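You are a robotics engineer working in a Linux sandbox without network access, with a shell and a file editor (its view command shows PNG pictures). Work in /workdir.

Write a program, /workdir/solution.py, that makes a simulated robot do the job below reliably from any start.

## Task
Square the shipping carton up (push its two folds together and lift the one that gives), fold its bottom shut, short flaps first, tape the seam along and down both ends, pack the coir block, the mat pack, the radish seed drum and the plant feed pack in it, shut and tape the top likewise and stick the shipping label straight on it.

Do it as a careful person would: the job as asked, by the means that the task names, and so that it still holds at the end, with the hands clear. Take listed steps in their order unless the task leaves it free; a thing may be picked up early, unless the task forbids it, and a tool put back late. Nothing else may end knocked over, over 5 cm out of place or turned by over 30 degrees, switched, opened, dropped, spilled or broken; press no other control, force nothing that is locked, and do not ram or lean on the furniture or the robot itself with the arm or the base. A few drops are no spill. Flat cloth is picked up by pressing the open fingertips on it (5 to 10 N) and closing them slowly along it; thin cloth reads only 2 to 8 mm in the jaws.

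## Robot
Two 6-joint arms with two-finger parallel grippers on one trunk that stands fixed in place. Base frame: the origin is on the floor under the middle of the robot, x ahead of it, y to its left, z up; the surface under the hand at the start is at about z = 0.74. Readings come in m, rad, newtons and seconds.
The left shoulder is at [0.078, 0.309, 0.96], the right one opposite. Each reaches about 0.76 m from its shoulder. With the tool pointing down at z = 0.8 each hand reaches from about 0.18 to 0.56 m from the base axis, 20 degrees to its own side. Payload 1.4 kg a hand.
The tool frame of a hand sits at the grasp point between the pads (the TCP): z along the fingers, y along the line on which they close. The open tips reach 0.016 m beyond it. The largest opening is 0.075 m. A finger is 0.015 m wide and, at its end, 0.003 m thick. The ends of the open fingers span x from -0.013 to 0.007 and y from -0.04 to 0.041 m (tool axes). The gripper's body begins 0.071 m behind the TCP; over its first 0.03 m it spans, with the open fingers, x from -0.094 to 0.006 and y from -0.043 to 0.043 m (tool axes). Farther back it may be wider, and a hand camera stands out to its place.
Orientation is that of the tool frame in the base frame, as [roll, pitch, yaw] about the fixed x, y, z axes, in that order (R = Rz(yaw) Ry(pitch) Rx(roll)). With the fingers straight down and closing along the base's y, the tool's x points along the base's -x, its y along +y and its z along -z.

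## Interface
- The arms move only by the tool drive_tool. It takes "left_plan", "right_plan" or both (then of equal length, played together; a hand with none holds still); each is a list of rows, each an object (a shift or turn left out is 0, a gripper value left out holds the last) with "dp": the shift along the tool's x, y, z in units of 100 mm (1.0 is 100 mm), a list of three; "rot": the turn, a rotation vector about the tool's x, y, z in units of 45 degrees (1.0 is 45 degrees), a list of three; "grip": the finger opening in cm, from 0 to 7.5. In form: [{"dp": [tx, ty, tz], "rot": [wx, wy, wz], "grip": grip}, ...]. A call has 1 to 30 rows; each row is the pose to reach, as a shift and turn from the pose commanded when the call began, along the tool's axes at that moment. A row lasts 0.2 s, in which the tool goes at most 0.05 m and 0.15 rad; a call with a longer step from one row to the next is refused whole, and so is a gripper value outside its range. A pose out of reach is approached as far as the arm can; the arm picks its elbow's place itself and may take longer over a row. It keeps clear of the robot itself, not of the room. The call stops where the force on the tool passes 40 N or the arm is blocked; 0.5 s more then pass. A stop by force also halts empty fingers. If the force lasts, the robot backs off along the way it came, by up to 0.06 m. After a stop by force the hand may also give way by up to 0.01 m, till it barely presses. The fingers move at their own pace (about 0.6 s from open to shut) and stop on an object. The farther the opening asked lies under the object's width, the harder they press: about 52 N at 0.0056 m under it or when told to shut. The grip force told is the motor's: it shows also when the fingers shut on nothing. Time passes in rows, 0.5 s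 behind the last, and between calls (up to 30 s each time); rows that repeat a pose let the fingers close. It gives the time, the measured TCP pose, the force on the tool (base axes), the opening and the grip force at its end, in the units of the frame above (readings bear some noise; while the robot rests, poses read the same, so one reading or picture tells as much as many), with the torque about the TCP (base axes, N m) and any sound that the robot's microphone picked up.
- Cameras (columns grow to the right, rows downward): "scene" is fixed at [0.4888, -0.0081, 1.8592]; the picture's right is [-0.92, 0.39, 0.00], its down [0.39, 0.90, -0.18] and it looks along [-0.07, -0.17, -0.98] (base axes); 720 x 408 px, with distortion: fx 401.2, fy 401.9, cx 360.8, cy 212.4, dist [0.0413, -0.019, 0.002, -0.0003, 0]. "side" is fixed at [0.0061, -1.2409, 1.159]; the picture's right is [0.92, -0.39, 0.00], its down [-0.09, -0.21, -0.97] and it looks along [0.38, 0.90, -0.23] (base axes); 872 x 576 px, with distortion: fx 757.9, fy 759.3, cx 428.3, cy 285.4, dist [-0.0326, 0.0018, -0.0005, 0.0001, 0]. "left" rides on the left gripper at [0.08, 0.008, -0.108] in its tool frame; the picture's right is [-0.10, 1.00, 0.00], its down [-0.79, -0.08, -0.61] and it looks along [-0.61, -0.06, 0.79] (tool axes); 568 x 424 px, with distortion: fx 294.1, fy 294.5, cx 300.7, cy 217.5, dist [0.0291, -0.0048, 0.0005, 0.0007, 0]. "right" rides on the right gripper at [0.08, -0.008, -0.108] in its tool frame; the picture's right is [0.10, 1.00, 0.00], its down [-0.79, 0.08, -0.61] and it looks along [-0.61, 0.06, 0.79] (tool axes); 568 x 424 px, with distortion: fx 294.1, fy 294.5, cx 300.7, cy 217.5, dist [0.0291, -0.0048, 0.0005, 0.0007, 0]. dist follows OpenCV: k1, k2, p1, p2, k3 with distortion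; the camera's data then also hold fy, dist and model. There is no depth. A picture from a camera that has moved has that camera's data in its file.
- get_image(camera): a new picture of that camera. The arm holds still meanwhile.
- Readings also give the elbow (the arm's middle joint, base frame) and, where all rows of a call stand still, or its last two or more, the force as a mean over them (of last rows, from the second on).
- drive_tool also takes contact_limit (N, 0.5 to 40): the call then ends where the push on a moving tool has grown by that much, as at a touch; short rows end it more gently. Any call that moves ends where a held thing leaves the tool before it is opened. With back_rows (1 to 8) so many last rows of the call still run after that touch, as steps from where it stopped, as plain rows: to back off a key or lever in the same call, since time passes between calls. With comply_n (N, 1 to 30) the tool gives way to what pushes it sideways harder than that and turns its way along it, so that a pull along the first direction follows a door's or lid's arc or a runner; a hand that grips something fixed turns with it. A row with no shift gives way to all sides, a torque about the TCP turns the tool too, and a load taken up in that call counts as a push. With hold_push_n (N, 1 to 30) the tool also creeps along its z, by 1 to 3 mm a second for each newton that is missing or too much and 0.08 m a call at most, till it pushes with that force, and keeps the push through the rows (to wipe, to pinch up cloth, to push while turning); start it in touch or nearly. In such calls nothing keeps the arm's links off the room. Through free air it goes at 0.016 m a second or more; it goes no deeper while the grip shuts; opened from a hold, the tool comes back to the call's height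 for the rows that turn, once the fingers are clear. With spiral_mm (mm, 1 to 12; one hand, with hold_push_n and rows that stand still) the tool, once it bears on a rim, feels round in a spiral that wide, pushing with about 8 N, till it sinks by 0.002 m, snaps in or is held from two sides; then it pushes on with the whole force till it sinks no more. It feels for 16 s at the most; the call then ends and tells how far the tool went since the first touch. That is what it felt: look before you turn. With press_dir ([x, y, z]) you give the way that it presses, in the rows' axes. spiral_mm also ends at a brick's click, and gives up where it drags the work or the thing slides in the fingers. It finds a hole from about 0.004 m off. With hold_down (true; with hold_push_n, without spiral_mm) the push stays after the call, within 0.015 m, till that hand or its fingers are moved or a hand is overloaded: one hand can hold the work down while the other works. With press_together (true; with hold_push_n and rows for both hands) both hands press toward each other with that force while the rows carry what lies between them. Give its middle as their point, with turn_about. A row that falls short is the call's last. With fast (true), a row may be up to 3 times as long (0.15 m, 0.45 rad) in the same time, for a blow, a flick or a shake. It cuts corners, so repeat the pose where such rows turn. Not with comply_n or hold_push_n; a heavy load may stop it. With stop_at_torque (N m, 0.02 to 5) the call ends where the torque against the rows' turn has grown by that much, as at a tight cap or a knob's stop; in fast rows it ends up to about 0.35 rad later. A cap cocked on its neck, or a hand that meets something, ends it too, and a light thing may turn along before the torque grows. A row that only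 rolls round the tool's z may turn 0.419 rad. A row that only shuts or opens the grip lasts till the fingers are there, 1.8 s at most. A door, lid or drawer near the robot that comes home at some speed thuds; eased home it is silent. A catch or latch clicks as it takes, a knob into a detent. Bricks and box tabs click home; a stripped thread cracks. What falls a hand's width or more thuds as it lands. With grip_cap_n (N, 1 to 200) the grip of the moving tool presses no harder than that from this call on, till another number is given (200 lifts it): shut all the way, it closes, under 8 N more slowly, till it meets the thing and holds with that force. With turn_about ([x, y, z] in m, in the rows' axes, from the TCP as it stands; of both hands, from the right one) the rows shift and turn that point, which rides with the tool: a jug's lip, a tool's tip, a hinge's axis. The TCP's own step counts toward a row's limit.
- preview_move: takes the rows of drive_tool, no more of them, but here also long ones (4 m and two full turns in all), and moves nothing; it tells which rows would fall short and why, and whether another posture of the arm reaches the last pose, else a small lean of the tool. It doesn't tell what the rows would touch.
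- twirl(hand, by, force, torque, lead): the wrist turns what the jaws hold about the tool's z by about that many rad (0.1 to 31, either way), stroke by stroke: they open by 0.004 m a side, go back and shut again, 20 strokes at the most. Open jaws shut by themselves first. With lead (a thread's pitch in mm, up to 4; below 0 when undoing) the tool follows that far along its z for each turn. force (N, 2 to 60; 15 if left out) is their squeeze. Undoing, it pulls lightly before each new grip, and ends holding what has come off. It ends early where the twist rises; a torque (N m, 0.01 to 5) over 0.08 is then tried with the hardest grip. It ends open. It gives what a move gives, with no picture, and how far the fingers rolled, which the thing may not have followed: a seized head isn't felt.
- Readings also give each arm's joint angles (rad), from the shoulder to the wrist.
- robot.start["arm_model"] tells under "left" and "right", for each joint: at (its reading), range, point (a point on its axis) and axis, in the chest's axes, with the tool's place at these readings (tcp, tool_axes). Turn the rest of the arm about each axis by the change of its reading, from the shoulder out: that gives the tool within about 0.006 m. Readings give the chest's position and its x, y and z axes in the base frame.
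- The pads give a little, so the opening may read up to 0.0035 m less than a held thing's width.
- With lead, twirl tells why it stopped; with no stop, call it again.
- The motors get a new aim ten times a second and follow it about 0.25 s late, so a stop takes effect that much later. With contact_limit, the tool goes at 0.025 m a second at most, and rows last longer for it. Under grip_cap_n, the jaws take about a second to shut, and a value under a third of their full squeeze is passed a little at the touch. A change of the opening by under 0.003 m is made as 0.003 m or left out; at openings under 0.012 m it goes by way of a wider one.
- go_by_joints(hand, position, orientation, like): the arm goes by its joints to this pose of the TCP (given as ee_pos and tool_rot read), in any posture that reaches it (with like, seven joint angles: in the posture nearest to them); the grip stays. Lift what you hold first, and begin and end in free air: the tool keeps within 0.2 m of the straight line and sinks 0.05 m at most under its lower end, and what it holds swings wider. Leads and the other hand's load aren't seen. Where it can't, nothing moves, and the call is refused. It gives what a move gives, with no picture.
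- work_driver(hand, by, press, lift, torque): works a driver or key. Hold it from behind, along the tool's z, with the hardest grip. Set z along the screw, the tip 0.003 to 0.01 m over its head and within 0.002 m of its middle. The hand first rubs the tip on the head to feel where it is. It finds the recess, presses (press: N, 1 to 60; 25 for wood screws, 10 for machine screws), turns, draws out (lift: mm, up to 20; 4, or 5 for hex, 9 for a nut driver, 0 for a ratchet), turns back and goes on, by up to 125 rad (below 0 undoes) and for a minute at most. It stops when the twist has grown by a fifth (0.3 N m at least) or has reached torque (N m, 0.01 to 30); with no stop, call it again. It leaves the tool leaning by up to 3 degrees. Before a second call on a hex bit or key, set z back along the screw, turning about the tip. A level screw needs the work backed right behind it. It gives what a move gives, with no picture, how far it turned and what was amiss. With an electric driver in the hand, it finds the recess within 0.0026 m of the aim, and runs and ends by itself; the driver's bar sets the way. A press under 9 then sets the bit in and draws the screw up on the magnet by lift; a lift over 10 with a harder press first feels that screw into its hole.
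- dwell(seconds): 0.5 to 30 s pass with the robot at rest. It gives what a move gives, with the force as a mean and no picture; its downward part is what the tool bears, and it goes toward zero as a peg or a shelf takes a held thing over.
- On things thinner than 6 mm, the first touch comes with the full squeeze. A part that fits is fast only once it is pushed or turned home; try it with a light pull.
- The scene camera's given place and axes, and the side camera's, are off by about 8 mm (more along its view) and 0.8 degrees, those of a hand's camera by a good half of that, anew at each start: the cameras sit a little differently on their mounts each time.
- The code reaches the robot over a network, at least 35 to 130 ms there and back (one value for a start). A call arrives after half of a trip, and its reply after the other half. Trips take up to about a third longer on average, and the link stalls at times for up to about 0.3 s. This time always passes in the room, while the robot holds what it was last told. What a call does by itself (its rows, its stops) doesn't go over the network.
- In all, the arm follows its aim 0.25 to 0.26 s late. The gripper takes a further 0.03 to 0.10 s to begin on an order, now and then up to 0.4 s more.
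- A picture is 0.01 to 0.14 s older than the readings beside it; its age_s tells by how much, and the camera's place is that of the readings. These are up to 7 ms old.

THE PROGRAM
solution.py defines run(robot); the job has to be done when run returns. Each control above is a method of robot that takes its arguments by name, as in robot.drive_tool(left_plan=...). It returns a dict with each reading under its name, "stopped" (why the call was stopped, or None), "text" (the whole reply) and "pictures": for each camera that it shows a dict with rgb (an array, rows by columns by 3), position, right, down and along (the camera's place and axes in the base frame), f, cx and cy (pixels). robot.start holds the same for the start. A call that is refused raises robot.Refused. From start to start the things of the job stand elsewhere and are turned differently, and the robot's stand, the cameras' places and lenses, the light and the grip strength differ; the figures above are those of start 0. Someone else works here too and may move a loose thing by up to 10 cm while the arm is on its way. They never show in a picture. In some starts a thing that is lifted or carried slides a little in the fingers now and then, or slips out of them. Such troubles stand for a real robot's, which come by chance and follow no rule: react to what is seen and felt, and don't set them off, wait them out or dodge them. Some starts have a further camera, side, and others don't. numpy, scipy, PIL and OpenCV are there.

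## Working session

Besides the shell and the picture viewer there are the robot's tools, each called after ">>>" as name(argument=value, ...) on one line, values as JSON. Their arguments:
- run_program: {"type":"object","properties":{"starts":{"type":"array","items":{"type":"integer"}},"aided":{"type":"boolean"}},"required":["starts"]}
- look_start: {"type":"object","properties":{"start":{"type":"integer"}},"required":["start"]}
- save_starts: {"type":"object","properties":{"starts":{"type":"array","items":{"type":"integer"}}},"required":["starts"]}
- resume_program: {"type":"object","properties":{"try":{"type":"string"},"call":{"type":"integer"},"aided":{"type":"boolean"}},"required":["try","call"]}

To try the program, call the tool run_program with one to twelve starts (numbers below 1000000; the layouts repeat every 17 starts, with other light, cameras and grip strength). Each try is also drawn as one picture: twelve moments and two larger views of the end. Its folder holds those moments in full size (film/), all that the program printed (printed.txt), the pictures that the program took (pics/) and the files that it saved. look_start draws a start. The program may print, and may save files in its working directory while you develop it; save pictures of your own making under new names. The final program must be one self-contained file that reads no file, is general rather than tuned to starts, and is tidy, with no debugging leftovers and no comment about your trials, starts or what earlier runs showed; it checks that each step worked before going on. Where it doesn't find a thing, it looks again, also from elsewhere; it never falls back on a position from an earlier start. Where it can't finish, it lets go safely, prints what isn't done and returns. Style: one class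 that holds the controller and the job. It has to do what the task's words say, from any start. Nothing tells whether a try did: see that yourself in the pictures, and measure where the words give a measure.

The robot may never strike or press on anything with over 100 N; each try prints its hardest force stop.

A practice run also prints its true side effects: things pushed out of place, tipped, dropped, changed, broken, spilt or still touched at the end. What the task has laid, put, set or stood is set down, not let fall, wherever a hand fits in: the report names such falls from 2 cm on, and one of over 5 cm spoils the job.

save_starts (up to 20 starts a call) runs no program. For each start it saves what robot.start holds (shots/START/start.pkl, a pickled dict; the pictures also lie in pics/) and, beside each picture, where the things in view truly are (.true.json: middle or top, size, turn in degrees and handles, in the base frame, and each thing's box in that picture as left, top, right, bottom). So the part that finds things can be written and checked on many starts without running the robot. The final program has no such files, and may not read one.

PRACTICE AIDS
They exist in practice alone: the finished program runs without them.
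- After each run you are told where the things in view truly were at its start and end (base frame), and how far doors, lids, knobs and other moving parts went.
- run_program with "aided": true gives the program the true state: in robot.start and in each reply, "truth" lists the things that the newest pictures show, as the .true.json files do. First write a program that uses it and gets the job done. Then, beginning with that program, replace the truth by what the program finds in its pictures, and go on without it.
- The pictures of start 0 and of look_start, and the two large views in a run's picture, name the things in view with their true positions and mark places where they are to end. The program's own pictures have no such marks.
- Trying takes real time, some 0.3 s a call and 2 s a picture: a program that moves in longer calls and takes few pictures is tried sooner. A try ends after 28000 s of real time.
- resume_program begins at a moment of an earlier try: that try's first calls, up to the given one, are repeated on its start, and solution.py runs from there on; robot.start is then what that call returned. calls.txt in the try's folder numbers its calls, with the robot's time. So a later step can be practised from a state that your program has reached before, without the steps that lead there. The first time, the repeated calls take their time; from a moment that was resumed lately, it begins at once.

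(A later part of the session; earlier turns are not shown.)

```bash
cd /workdir; sed -i 's/grid(range(30,71,3),(0,))/grid(range(30,75,2),(-50,50))/; s/ample=0.015,spare=0.2)\[0\]; log(tilt\[b.index\]/ample=0.025,spare=0.15)[0]; log(roll[b.index],tilt[b.index]/' j1.py; ./mk - st.py j1.py
```

```text
(no output)
```

>>> resume_program(try="081_start6", call=142, aided=true)

```text
start 6: the program ran to its end; ended at 295 s after 24 calls; force stops 0; side effects: none; picture: runs/084_start6/film.png
truly, at the start (base frame, m): shipping carton middle [0.49, -0.035, 0.749], turned -81.0 degrees; coir block middle [0.769, 0.169, 0.763], turned 71.0 degrees; shipping carton inside top [0.446, -0.042, 0.825], turned -81.0 degrees; mat pack middle [0.384, 0.179, 0.761], turned -22.0 degrees; radish seed drum middle [0.516, -0.323, 0.769], turned 66.0 degrees; plant feed pack middle [0.718, -0.171, 0.768], turned -65.0 degrees; shipping label middle [0.483, 0.238, 0.822], turned -81.0 degrees; shipping carton back bottom flap middle [0.425, -0.197, 0.758], turned to 0.0 degrees (shut 90.0, open 0.0); shipping carton right bottom flap middle [0.434, -0.226, 0.751], turned to -0.0 degrees (shut 90.0, open 0.0); shipping carton front bottom flap middle [0.402, -0.049, 0.749], turned to 0.0 degrees (shut 90.0, open 0.0); shipping carton back wall middle [0.513, -0.184, 0.758], turned to 178.0 degrees (shut 90.0, open 0.0); shipping carton left bottom flap middle [0.402, -0.019, 0.755], turned to 0.0 degrees (shut 90.0, open 0.0); shipping carton right wall middle [0.518, -0.214, 0.751], turned to 2.0 degrees (shut 90.0, open 0.0); shipping carton left wall middle [0.486, -0.006, 0.755], turned to 2.0 degrees (shut 90.0, open 0.0); shipping carton back top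 flap middle [0.601, -0.17, 0.758], turned to 0.0 degrees (shut 90.0, open 0.0); shipping carton right top flap middle [0.602, -0.2, 0.751], turned to -0.0 degrees (shut 90.0, open 0.0)
truly, at the end (base frame, m): shipping carton middle [0.49, -0.035, 0.749], turned -81.0 degrees; coir block middle [0.767, 0.163, 0.763], turned 70.0 degrees; shipping carton inside top [0.446, -0.042, 0.825], turned -81.0 degrees; mat pack middle [0.4, 0.373, 0.761], turned 13.0 degrees; radish seed drum middle [0.446, -0.418, 0.769], turned -60.0 degrees; plant feed pack middle [0.438, -0.493, 0.768], turned -116.0 degrees; shipping label middle [0.483, 0.238, 0.822], turned -81.0 degrees
truly, parts that move: shipping carton back bottom flap turns from 90 (shut) to 0 (open) degrees: 0 at the start, 0 to 0 on the way, 0 at the end; shipping carton right bottom flap turns from 90 (shut) to 0 (open) degrees: -0 at the start, -0 to -0 on the way, -0 at the end; shipping carton front bottom flap turns from 90 (shut) to 0 (open) degrees: 0 at the start, 0 to 0 on the way, 0 at the end; shipping carton back wall turns from 90 (shut) to 0 (open) degrees: 178 at the start, 178 to 178 on the way, 178 at the end; shipping carton left bottom flap turns from 90 (shut) to 0 (open) degrees: 0 at the start, 0 to 0 on the way, 0 at the end; shipping carton right wall turns from 90 (shut) to 0 (open) degrees: 2 at the start, 2 to 2 on the way, 2 at the end; shipping carton left wall turns from 90 (shut) to 0 (open) degrees: 2 at the start, 2 to 2 on the way, 2 at the end; shipping carton back top flap turns from 90 (shut) to 0 (open) degrees: 0 at the start, 0 to 0 on the way, 0 at the end
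```

```bash
cd /workdir; grep -v "box\|hardest" runs/084*/log.txt | cut -c1-150 | head -50
```

```text
[-50] [68] 0.122 0.023
 143 261s L 768,174,813 e-1,3,1 r0 F-15,3,5 g0
 144 264s L 775,173,793 e5,1,11 r2 F-12,3,10 g0
    tip [0.785, 0.17, 0.791] [0.77, 0.169, 0.763] 71.0 0
 146 265s L 767,159,792 e4,-1,10 r2 F13,0,3 g0
    tip [0.777, 0.155, 0.79] [0.769, 0.167, 0.763] 71.0 0
 148 267s L 760,146,792 e4,-2,10 r2 F13,-1,2 g0
    tip [0.77, 0.142, 0.789] [0.768, 0.167, 0.763] 71.0 0
 150 268s L 752,133,792 e4,-3,10 r2 F13,-2,3 g0
    tip [0.762, 0.129, 0.789] [0.768, 0.166, 0.763] 71.0 0
 152 271s L 744,136,797 e-5,0,-15 r2 F14,-3,-6 g0
    tip [0.754, 0.132, 0.794] [0.768, 0.166, 0.763] 71.0 0
[-50] [68] 0.118 0.023
 154 273s L 770,176,814 e1,8,2 r1 F-17,4,3 g0
 155 276s L 774,175,790 e5,7,8 r2 F-12,3,15 g0
    tip [0.784, 0.171, 0.787] [0.769, 0.166, 0.763] 70.0 0
 157 278s L 761,158,789 e2,0,7 r2 F11,1,8 g0
    tip [0.772, 0.154, 0.786] [0.768, 0.165, 0.763] 70.0 0
 159 280s L 752,146,789 e2,-3,7 r1 F11,0,8 g0
    tip [0.762, 0.142, 0.786] [0.767, 0.164, 0.763] 70.0 0
 161 281s L 742,135,788 e2,-4,6 r1 F10,0,7 g0
    tip [0.752, 0.131, 0.786] [0.767, 0.163, 0.763] 70.0 0
 163 285s L 735,138,798 e-5,-1,-14 r2 F13,-4,-7 g0
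    tip [0.745, 0.134, 0.795] [0.767, 0.163, 0.763] 70.0 0
 165 291s L 123,576,1032 e-1,0,2 r1 F2,4,4 g0
 166 294s R 145,-551,1015 e0,2,2 r0 F2,-4,4 g0
real 42 cpu 2 clock 294.5
```

```bash
cd /workdir; cat > j1.py <<'E'
class Dry(Dev):
    def work_on(s):
        name='coir block'; hand='left'
        def tr(): s.pic('scene'); t=s.robot.T[name]; log('    tip', s.tip(hand), t['centre'], t['yaw'], t['tilt'])
        for N,hd,rl in ((6,125,30),(8,140,60),(8,140,0)):
            g=true_thing(s.robot.T,name); d=rot(Z,hd)[:,0]
            first=g.p+0.032*Z+g.R@vec(-0.022,0.0,0)
            tips=np.array([first+0.03*Z,first]+[first+k*0.009*d for k in range(1,5)]+[first+0.056*d+0.03*Z])
            tilt,roll=(a[:,None] for a in grid(range(30,75,2),(-rl,rl)))
            way=heading(tips-arm_foot(hand)); R=leaning(way,tilt,way+roll)
            b=s.rate(hand,tips-R@TIP,R,0,tilt[:,0]/10,('table',),(name,'arm'),ample=0.02,spare=0.12)[0]; log(roll[b.index],tilt[b.index],b.room,b.gap)
            s.travel(left=b.ways[0]._replace(grip=0))
            s.move(0.04,left=[b.ways[1],b.ways[1]._replace(push=-N*Z)]); tr(); s.pic('left')
            for w in b.ways[2:-1]:
                s.move(0.04,left=w._replace(push=-N*Z+0.5*N*d)); tr()
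                g=true_thing(s.robot.T,name)
                if ((s.tip(hand)-g.p)@g.R)[1]>0.008: break
            s.shift(hand,0.03*Z,0.04); tr()
E
./mk - st.py j1.py
```

```text
(no output)
```

>>> resume_program(try="081_start6", call=142, aided=true)

```text
start 6: the program ran to its end; ended at 308 s after 34 calls; force stops 0; side effects: none; picture: runs/085_start6/film.png
truly, at the start (base frame, m): shipping carton middle [0.49, -0.035, 0.749], turned -81.0 degrees; coir block middle [0.769, 0.169, 0.763], turned 71.0 degrees; shipping carton inside top [0.446, -0.042, 0.825], turned -81.0 degrees; mat pack middle [0.384, 0.179, 0.761], turned -22.0 degrees; radish seed drum middle [0.516, -0.323, 0.769], turned 66.0 degrees; plant feed pack middle [0.718, -0.171, 0.768], turned -65.0 degrees; shipping label middle [0.483, 0.238, 0.822], turned -81.0 degrees; shipping carton back bottom flap middle [0.425, -0.197, 0.758], turned to 0.0 degrees (shut 90.0, open 0.0); shipping carton right bottom flap middle [0.434, -0.226, 0.751], turned to -0.0 degrees (shut 90.0, open 0.0); shipping carton front bottom flap middle [0.402, -0.049, 0.749], turned to 0.0 degrees (shut 90.0, open 0.0); shipping carton back wall middle [0.513, -0.184, 0.758], turned to 178.0 degrees (shut 90.0, open 0.0); shipping carton left bottom flap middle [0.402, -0.019, 0.755], turned to 0.0 degrees (shut 90.0, open 0.0); shipping carton right wall middle [0.518, -0.214, 0.751], turned to 2.0 degrees (shut 90.0, open 0.0); shipping carton left wall middle [0.486, -0.006, 0.755], turned to 2.0 degrees (shut 90.0, open 0.0); shipping carton back top flap middle [0.601, -0.17, 0.758], turned to 0.0 degrees (shut 90.0, open 0.0); shipping carton right top flap middle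 [0.602, -0.2, 0.751], turned to -0.0 degrees (shut 90.0, open 0.0)
truly, at the end (base frame, m): coir block middle [0.769, 0.17, 0.763], turned 71.0 degrees; shipping carton inside top [0.446, -0.042, 0.825], turned -81.0 degrees; mat pack middle [0.4, 0.373, 0.761], turned 13.0 degrees; radish seed drum middle [0.446, -0.418, 0.769], turned -60.0 degrees; plant feed pack middle [0.438, -0.493, 0.768], turned -116.0 degrees; shipping label middle [0.483, 0.239, 0.822], turned -81.0 degrees
truly, parts that move: shipping carton back bottom flap turns from 90 (shut) to 0 (open) degrees: 0 at the start, 0 to 0 on the way, 0 at the end; shipping carton right bottom flap turns from 90 (shut) to 0 (open) degrees: -0 at the start, -0 to -0 on the way, -0 at the end; shipping carton front bottom flap turns from 90 (shut) to 0 (open) degrees: 0 at the start, 0 to 0 on the way, 0 at the end; shipping carton back wall turns from 90 (shut) to 0 (open) degrees: 178 at the start, 178 to 178 on the way, 178 at the end; shipping carton left bottom flap turns from 90 (shut) to 0 (open) degrees: 0 at the start, 0 to 0 on the way, 0 at the end; shipping carton right wall turns from 90 (shut) to 0 (open) degrees: 2 at the start, 2 to 2 on the way, 2 at the end; shipping carton left wall turns from 90 (shut) to 0 (open) degrees: 2 at the start, 2 to 2 on the way, 2 at the end; shipping carton back top flap turns from 90 (shut) to 0 (open) degrees: 0 at the start, 0 to 0 on the way, 0 at the end
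```

```bash
cd /workdir; grep -v "box\|hardest" runs/085*/log.txt | cut -c1-150 | head -50
```

```text
[-30] [68] 0.229 0.002
 143 261s L 747,152,806 e-4,0,-6 r2 F-15,3,5 g0
NEAR work_on:2290 {'l:table': -3}
 144 264s L 756,150,791 e4,-2,10 r2 F-11,2,10 g0
    tip [0.766, 0.146, 0.789] [0.769, 0.169, 0.763] 72.0 0
NEAR work_on:2292 {'l:table': -3}
 147 266s L 752,159,792 e5,0,11 r2 F9,-5,4 g0
    tip [0.762, 0.156, 0.79] [0.769, 0.17, 0.763] 71.0 0
NEAR work_on:2292 {'l:table': -3}
 149 267s L 747,168,792 e6,2,11 r2 F11,-4,4 g0
    tip [0.757, 0.165, 0.79] [0.769, 0.17, 0.763] 71.0 0
NEAR work_on:2295 {'l:table': -1}
 151 270s L 738,171,798 e-3,5,-14 r1 F14,-4,-6 g0
    tip [0.749, 0.167, 0.795] [0.768, 0.17, 0.763] 71.0 0
[60] [54] 0.079 0.038
 153 274s L 744,152,818 e0,2,4 r1 F-12,2,3 g0
 154 278s L 747,153,794 e4,2,10 r2 F-2,0,10 g0
    tip [0.757, 0.152, 0.789] [0.769, 0.17, 0.763] 71.0 0
 157 279s L 746,156,793 e2,1,8 r2 F13,-4,7 g0
    tip [0.756, 0.156, 0.787] [0.769, 0.17, 0.763] 71.0 0
 159 280s L 741,163,791 e3,2,7 r1 F13,-3,6 g0
    tip [0.751, 0.163, 0.786] [0.769, 0.17, 0.763] 71.0 0
 161 284s L 733,163,800 e-5,2,-15 r2 F11,-2,-4 g0
    tip [0.742, 0.162, 0.794] [0.769, 0.17, 0.763] 71.0 0
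[0] [72] 0.288 -0.026
NEAR work_on:2289 {'l:table': 1}
 163 287s L 751,151,815 e0,0,4 r1 F3,0,4 g0
NEAR work_on:2290 {'l:table': -29}
 164 290s L 756,151,807 e5,-1,27 r1 F-11,4,21 g0
    tip [0.767, 0.148, 0.806] [0.769, 0.17, 0.763] 71.0 0
NEAR work_on:2292 {'l:table': -29}
 167 292s L 753,159,813 e9,2,33 r3 F11,-6,13 g0
    tip [0.764, 0.157, 0.812] [0.769, 0.17, 0.763] 71.0 0
NEAR work_on:2292 {'l:table': -29}
 169 293s L 748,162,815 e11,-1,34 r4 F14,-6,11 g0
    tip [0.759, 0.16, 0.814] [0.769, 0.17, 0.763] 71.0 0
NEAR work_on:2292 {'l:table': -29, 'l:feed': 0}
 171 294s L 741,169,814 e11,0,34 r4 F14,-6,10 g0
    tip [0.752, 0.167, 0.814] [0.769, 0.17, 0.763] 71.0 0
NEAR work_on:2295 {'l:table': -27, 'l:feed': -6}
 173 298s L 733,173,812 e3,4,2 r2 F11,-4,-4 g0
    tip [0.744, 0.171, 0.811] [0.769, 0.17, 0.763] 71.0 0
NEAR stow:944 {'l:feed': -2}
 175 304s L 125,576,1033 e1,-1,3 r1 F3,4,3 g0
 176 308s R 144,-552,1016 e0,2,2 r0 F2,-4,4 g0
real 57 cpu 3 clock 307.7
```

```bash
cd /workdir; python3 - <<'E'
from ed import *
put('swing','''    def swing(self, name, hand, outward):
        """Leads one end of an oblong that lies far off and crosswise round toward the hand, by the pad of one finger."""
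        good = self.things[name]
        along = good.R[:, 0] * np.sign(good.R[:, 0] @ outward)
        sense = np.sign(np.cross(along, outward)[2])
        first = good.p - good.size[0] / 2 * along - 0.012 * outward + (good.size[2] - 0.008) * Z
        arc = first + np.cumsum(0.013 * rot(Z, -sense * vec(10, 48, 45, 40, 34, 28, 22, 16)) @ along, 0)
        pads = np.vstack([first - 0.012 * along + 0.035 * (Z - outward), first - 0.012 * along, first, arc, arc[-1] + 0.035 * (Z - outward)])
        tilt, roll = (a[:, None] for a in grid(range(20, 71, 3), range(20, 51, 10)))
        R = leaning(heading(pads - arm_foot(hand)), tilt, heading(pads - arm_foot(hand)) + sense * roll)
        best = self.rate(hand, pads - R @ (TIP + 0.0375 * sense * Y), R, 0.075, roll[:, 0] / 50, ("table",), (name, "arm"), ample=0.02, spare=0.2)[0]
        log('   swing', tilt[best.index], roll[best.index], best.room, best.gap)
        self.make_way(OTHER[hand], best.balls)
        self.travel(**{hand: best.ways[0]._replace(grip=0.075)})
        shift = self.confirm(name, hand).p - good.p
        self.missed = name
        for way in best.ways[1:]: self.move(0.04, **{hand: way._replace(p=way.p + shift)}); self.pic('left'); log('    tip', self.tip(hand) + 0.0375 * sense * self.pose(hand).R[:, 1], self.robot.T[name]['centre'], self.robot.T[name]['yaw'], self.robot.T[name]['tilt']) #X
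''')
E
echo "STOP='gun'" > stop.py; cat >> stop.py <<'E'
class Dry(Dev):
    def next_step(s):
        st=super().next_step()
        return st if 'coir' in st[0] and s.tries[st[0]]<3 else None
E
./mk - st.py stop.py
```

```text
(no output)
```

>>> resume_program(try="081_start6", call=142, aided=true)

```text
start 6: the program ran to its end; ended at 429 s after 105 calls; force stops 0; side effects: none; picture: runs/086_start6/film.png
truly, at the start (base frame, m): shipping carton middle [0.49, -0.035, 0.749], turned -81.0 degrees; coir block middle [0.769, 0.169, 0.763], turned 71.0 degrees; shipping carton inside top [0.446, -0.042, 0.825], turned -81.0 degrees; mat pack middle [0.384, 0.179, 0.761], turned -22.0 degrees; radish seed drum middle [0.516, -0.323, 0.769], turned 66.0 degrees; plant feed pack middle [0.718, -0.171, 0.768], turned -65.0 degrees; shipping label middle [0.483, 0.238, 0.822], turned -81.0 degrees; shipping carton back bottom flap middle [0.425, -0.197, 0.758], turned to 0.0 degrees (shut 90.0, open 0.0); shipping carton right bottom flap middle [0.434, -0.226, 0.751], turned to -0.0 degrees (shut 90.0, open 0.0); shipping carton front bottom flap middle [0.402, -0.049, 0.749], turned to 0.0 degrees (shut 90.0, open 0.0); shipping carton back wall middle [0.513, -0.184, 0.758], turned to 178.0 degrees (shut 90.0, open 0.0); shipping carton left bottom flap middle [0.402, -0.019, 0.755], turned to 0.0 degrees (shut 90.0, open 0.0); shipping carton right wall middle [0.518, -0.214, 0.751], turned to 2.0 degrees (shut 90.0, open 0.0); shipping carton left wall middle [0.486, -0.006, 0.755], turned to 2.0 degrees (shut 90.0, open 0.0); shipping carton back top flap middle [0.601, -0.17, 0.758], turned to 0.0 degrees (shut 90.0,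 open 0.0); shipping carton right top flap middle [0.602, -0.2, 0.751], turned to -0.0 degrees (shut 90.0, open 0.0)
truly, at the end (base frame, m): shipping carton middle [0.49, -0.035, 0.749], turned -81.0 degrees; coir block middle [0.823, 0.193, 0.763], turned 38.0 degrees; shipping carton inside top [0.446, -0.042, 0.825], turned -81.0 degrees; mat pack middle [0.4, 0.373, 0.761], turned 13.0 degrees; radish seed drum middle [0.446, -0.418, 0.769], turned -60.0 degrees; plant feed pack middle [0.438, -0.493, 0.768], turned -116.0 degrees; shipping label middle [0.483, 0.238, 0.822], turned -81.0 degrees
truly, parts that move: shipping carton back bottom flap turns from 90 (shut) to 0 (open) degrees: 0 at the start, 0 to 0 on the way, 0 at the end; shipping carton right bottom flap turns from 90 (shut) to 0 (open) degrees: -0 at the start, -0 to -0 on the way, -0 at the end; shipping carton front bottom flap turns from 90 (shut) to 0 (open) degrees: 0 at the start, 0 to 0 on the way, 0 at the end; shipping carton back wall turns from 90 (shut) to 0 (open) degrees: 178 at the start, 178 to 178 on the way, 178 at the end; shipping carton left bottom flap turns from 90 (shut) to 0 (open) degrees: 0 at the start, 0 to 0 on the way, 0 at the end; shipping carton right wall turns from 90 (shut) to 0 (open) degrees: 2 at the start, 2 to 2 on the way, 2 at the end; shipping carton left wall turns from 90 (shut) to 0 (open) degrees: 2 at the start, 2 to 2 on the way, 2 at the end; shipping carton back top flap turns from 90 (shut) to 0 (open) degrees: 0 at the start, 0 to 0 on the way, 0 at the end
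While moving the coir block aside: the coir block is not in the fingers.
```

```bash
cd /workdir; grep -v "box\|hardest\|spot [^c]\|squaring\|carton" runs/086*/log.txt | cut -c1-130 | head -70
```

```text
   park True [0.5, -0.58, 0.775] 50.0 0.021 0.29 0.052
>> moving the coir block aside
   swing [68] [50] 0.243 0.021
 143 267s L 713,147,825 e-5,-1,-9 r2 F-10,3,4 g74
   confirm coir 1.00/1.0 err 0,-8,2 0
 147 272s L 753,142,804 e-1,0,1 r0 F-16,4,5 g74
    tip [0.746, 0.118, 0.774] [0.769, 0.169, 0.763] 71.0 0
NEAR swing:1831 {'l:coir': -2}
 149 274s L 756,154,804 e-1,1,1 r0 F-15,3,4 g74
    tip [0.75, 0.13, 0.774] [0.769, 0.17, 0.763] 71.0 0
NEAR swing:1831 {'l:coir': -14}
 151 275s L 758,166,807 e-1,0,4 r0 F8,-3,-2 g74
    tip [0.753, 0.141, 0.777] [0.773, 0.181, 0.763] 70.0 0
NEAR swing:1831 {'l:coir': -14}
 153 277s L 749,177,792 e-3,-1,-11 r1 F15,-4,-6 g74
    tip [0.743, 0.152, 0.762] [0.775, 0.186, 0.763] 67.0 0
NEAR swing:1831 {'l:coir': -5}
 155 278s L 743,188,791 e-3,-2,-11 r1 F13,-4,-5 g74
    tip [0.737, 0.163, 0.762] [0.777, 0.192, 0.763] 63.0 0
 157 280s L 738,201,792 e-2,-1,-11 r1 F12,-4,-6 g74
    tip [0.733, 0.176, 0.762] [0.78, 0.198, 0.763] 58.0 0
 159 281s L 734,215,791 e-3,0,-11 r1 F13,-4,-6 g74
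    tip [0.729, 0.19, 0.762] [0.78, 0.198, 0.763] 58.0 0
 161 283s L 731,228,792 e-3,1,-11 r1 F13,-3,-6 g74
    tip [0.727, 0.203, 0.762] [0.78, 0.198, 0.763] 58.0 0
 163 284s L 730,242,792 e-3,1,-11 r1 F12,-2,-5 g74
    tip [0.727, 0.216, 0.762] [0.78, 0.198, 0.763] 58.0 0
 165 286s L 731,256,793 e-3,3,-10 r1 F12,-2,-5 g74
    tip [0.728, 0.231, 0.763] [0.78, 0.198, 0.763] 58.0 0
 167 288s L 697,261,828 e-2,1,-10 r1 F10,-2,-4 g74
    tip [0.694, 0.235, 0.798] [0.78, 0.198, 0.763] 58.0 0
 169 293s L 424,28,914 e-1,1,-3 r0 F1,0,-2 g0
 170 294s R 440,-248,896 e0,0,0 r1 F-7,3,1 g0
   spot coir 0.81/1.0 err 1,-6,-1 -1
 176 302s L 123,577,1032 e-1,0,2 r1 F3,4,4 g0
 177 306s R 146,-551,1015 e1,2,2 r0 F2,-4,5 g0
   spot coir 0.80/1.0 err 1,-7,-1 -1
 179 310s L 560,216,930 e-6,0,-3 r1 F-12,3,-3 g0
   spot coir 0.80/1.0 err 1,-6,-1 -1
== 182 moving the coir block aside
   park True [0.5, -0.58, 0.775] 50.0 0.021 0.29 0.052
>> moving the coir block aside
   swing [65] [50] 0.205 0.024
 183 320s L 713,182,831 e-3,0,-3 r1 F0,-1,4 g74
   confirm coir 1.00/1.0 err 4,-6,1 -0
 187 325s L 751,179,803 e-2,0,1 r0 F-18,4,4 g74
    tip [0.744, 0.154, 0.773] [0.78, 0.198, 0.763] 58.0 0
NEAR swing:1831 {'l:coir': 1}
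 189 327s L 758,189,804 e-1,-1,2 r0 F-17,2,4 g74
    tip [0.751, 0.164, 0.775] [0.78, 0.199, 0.763] 58.0 0
NEAR swing:1831 {'l:coir': -11}
 191 328s L 762,199,804 e-2,-2,2 r1 F-17,2,4 g74
    tip [0.756, 0.175, 0.774] [0.786, 0.207, 0.763] 56.0 0
NEAR swing:1831 {'l:coir': -13}
 193 330s L 760,211,799 e0,-3,-3 r1 F14,-3,-4 g74
    tip [0.754, 0.186, 0.769] [0.79, 0.214, 0.763] 53.0 0
NEAR swing:1831 {'l:coir': -6}
 195 331s L 754,224,791 e-3,-3,-10 r1 F15,-3,-4 g74
    tip [0.748, 0.199, 0.762] [0.793, 0.218, 0.763] 49.0 0
NEAR swing:1831 {'l:coir': 3}
 197 333s L 753,239,792 e-2,-1,-10 r1 F11,-2,-5 g74
    tip [0.748, 0.214, 0.762] [0.798, 0.223, 0.763] 46.0 0
 199 334s L 753,252,792 e-1,-1,-10 r1 F16,-3,-6 g74
    tip [0.748, 0.227, 0.762] [0.8, 0.223, 0.763] 46.0 0
 201 336s L 753,264,792 e-2,-2,-10 r1 F15,-2,-5 g74
    tip [0.749, 0.239, 0.762] [0.8, 0.223, 0.763] 46.0 0
 203 337s L 754,272,790 e-3,-7,-12 r2 F-9,-1,2 g74
    tip [0.749, 0.247, 0.761] [0.8, 0.223, 0.763] 46.0 0
 205 339s L 758,291,796 e-3,0,-6 r1 F-13,0,2 g74
    tip [0.754, 0.266, 0.766] [0.8, 0.223, 0.763] 46.0 0
```

```bash
cd /workdir; python3 - <<'E'
import re
f='src/75_goods.py'; t=open(f).read()
t=re.sub(r"        for way in best.ways\[1:\]: self.move.*#X\n","        self.move(0.04, **{hand: [way._replace(p=way.p + shift) for way in best.ways[1:]]})\n",t); open(f,'w').write(t)
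E
grep -n "#X" src/*; ./mk -
```

```text
src/60_carton.py:140:        for k in range(len(ways) - 2): self.move(0.1, **{hand: ways[k]}) #X
```

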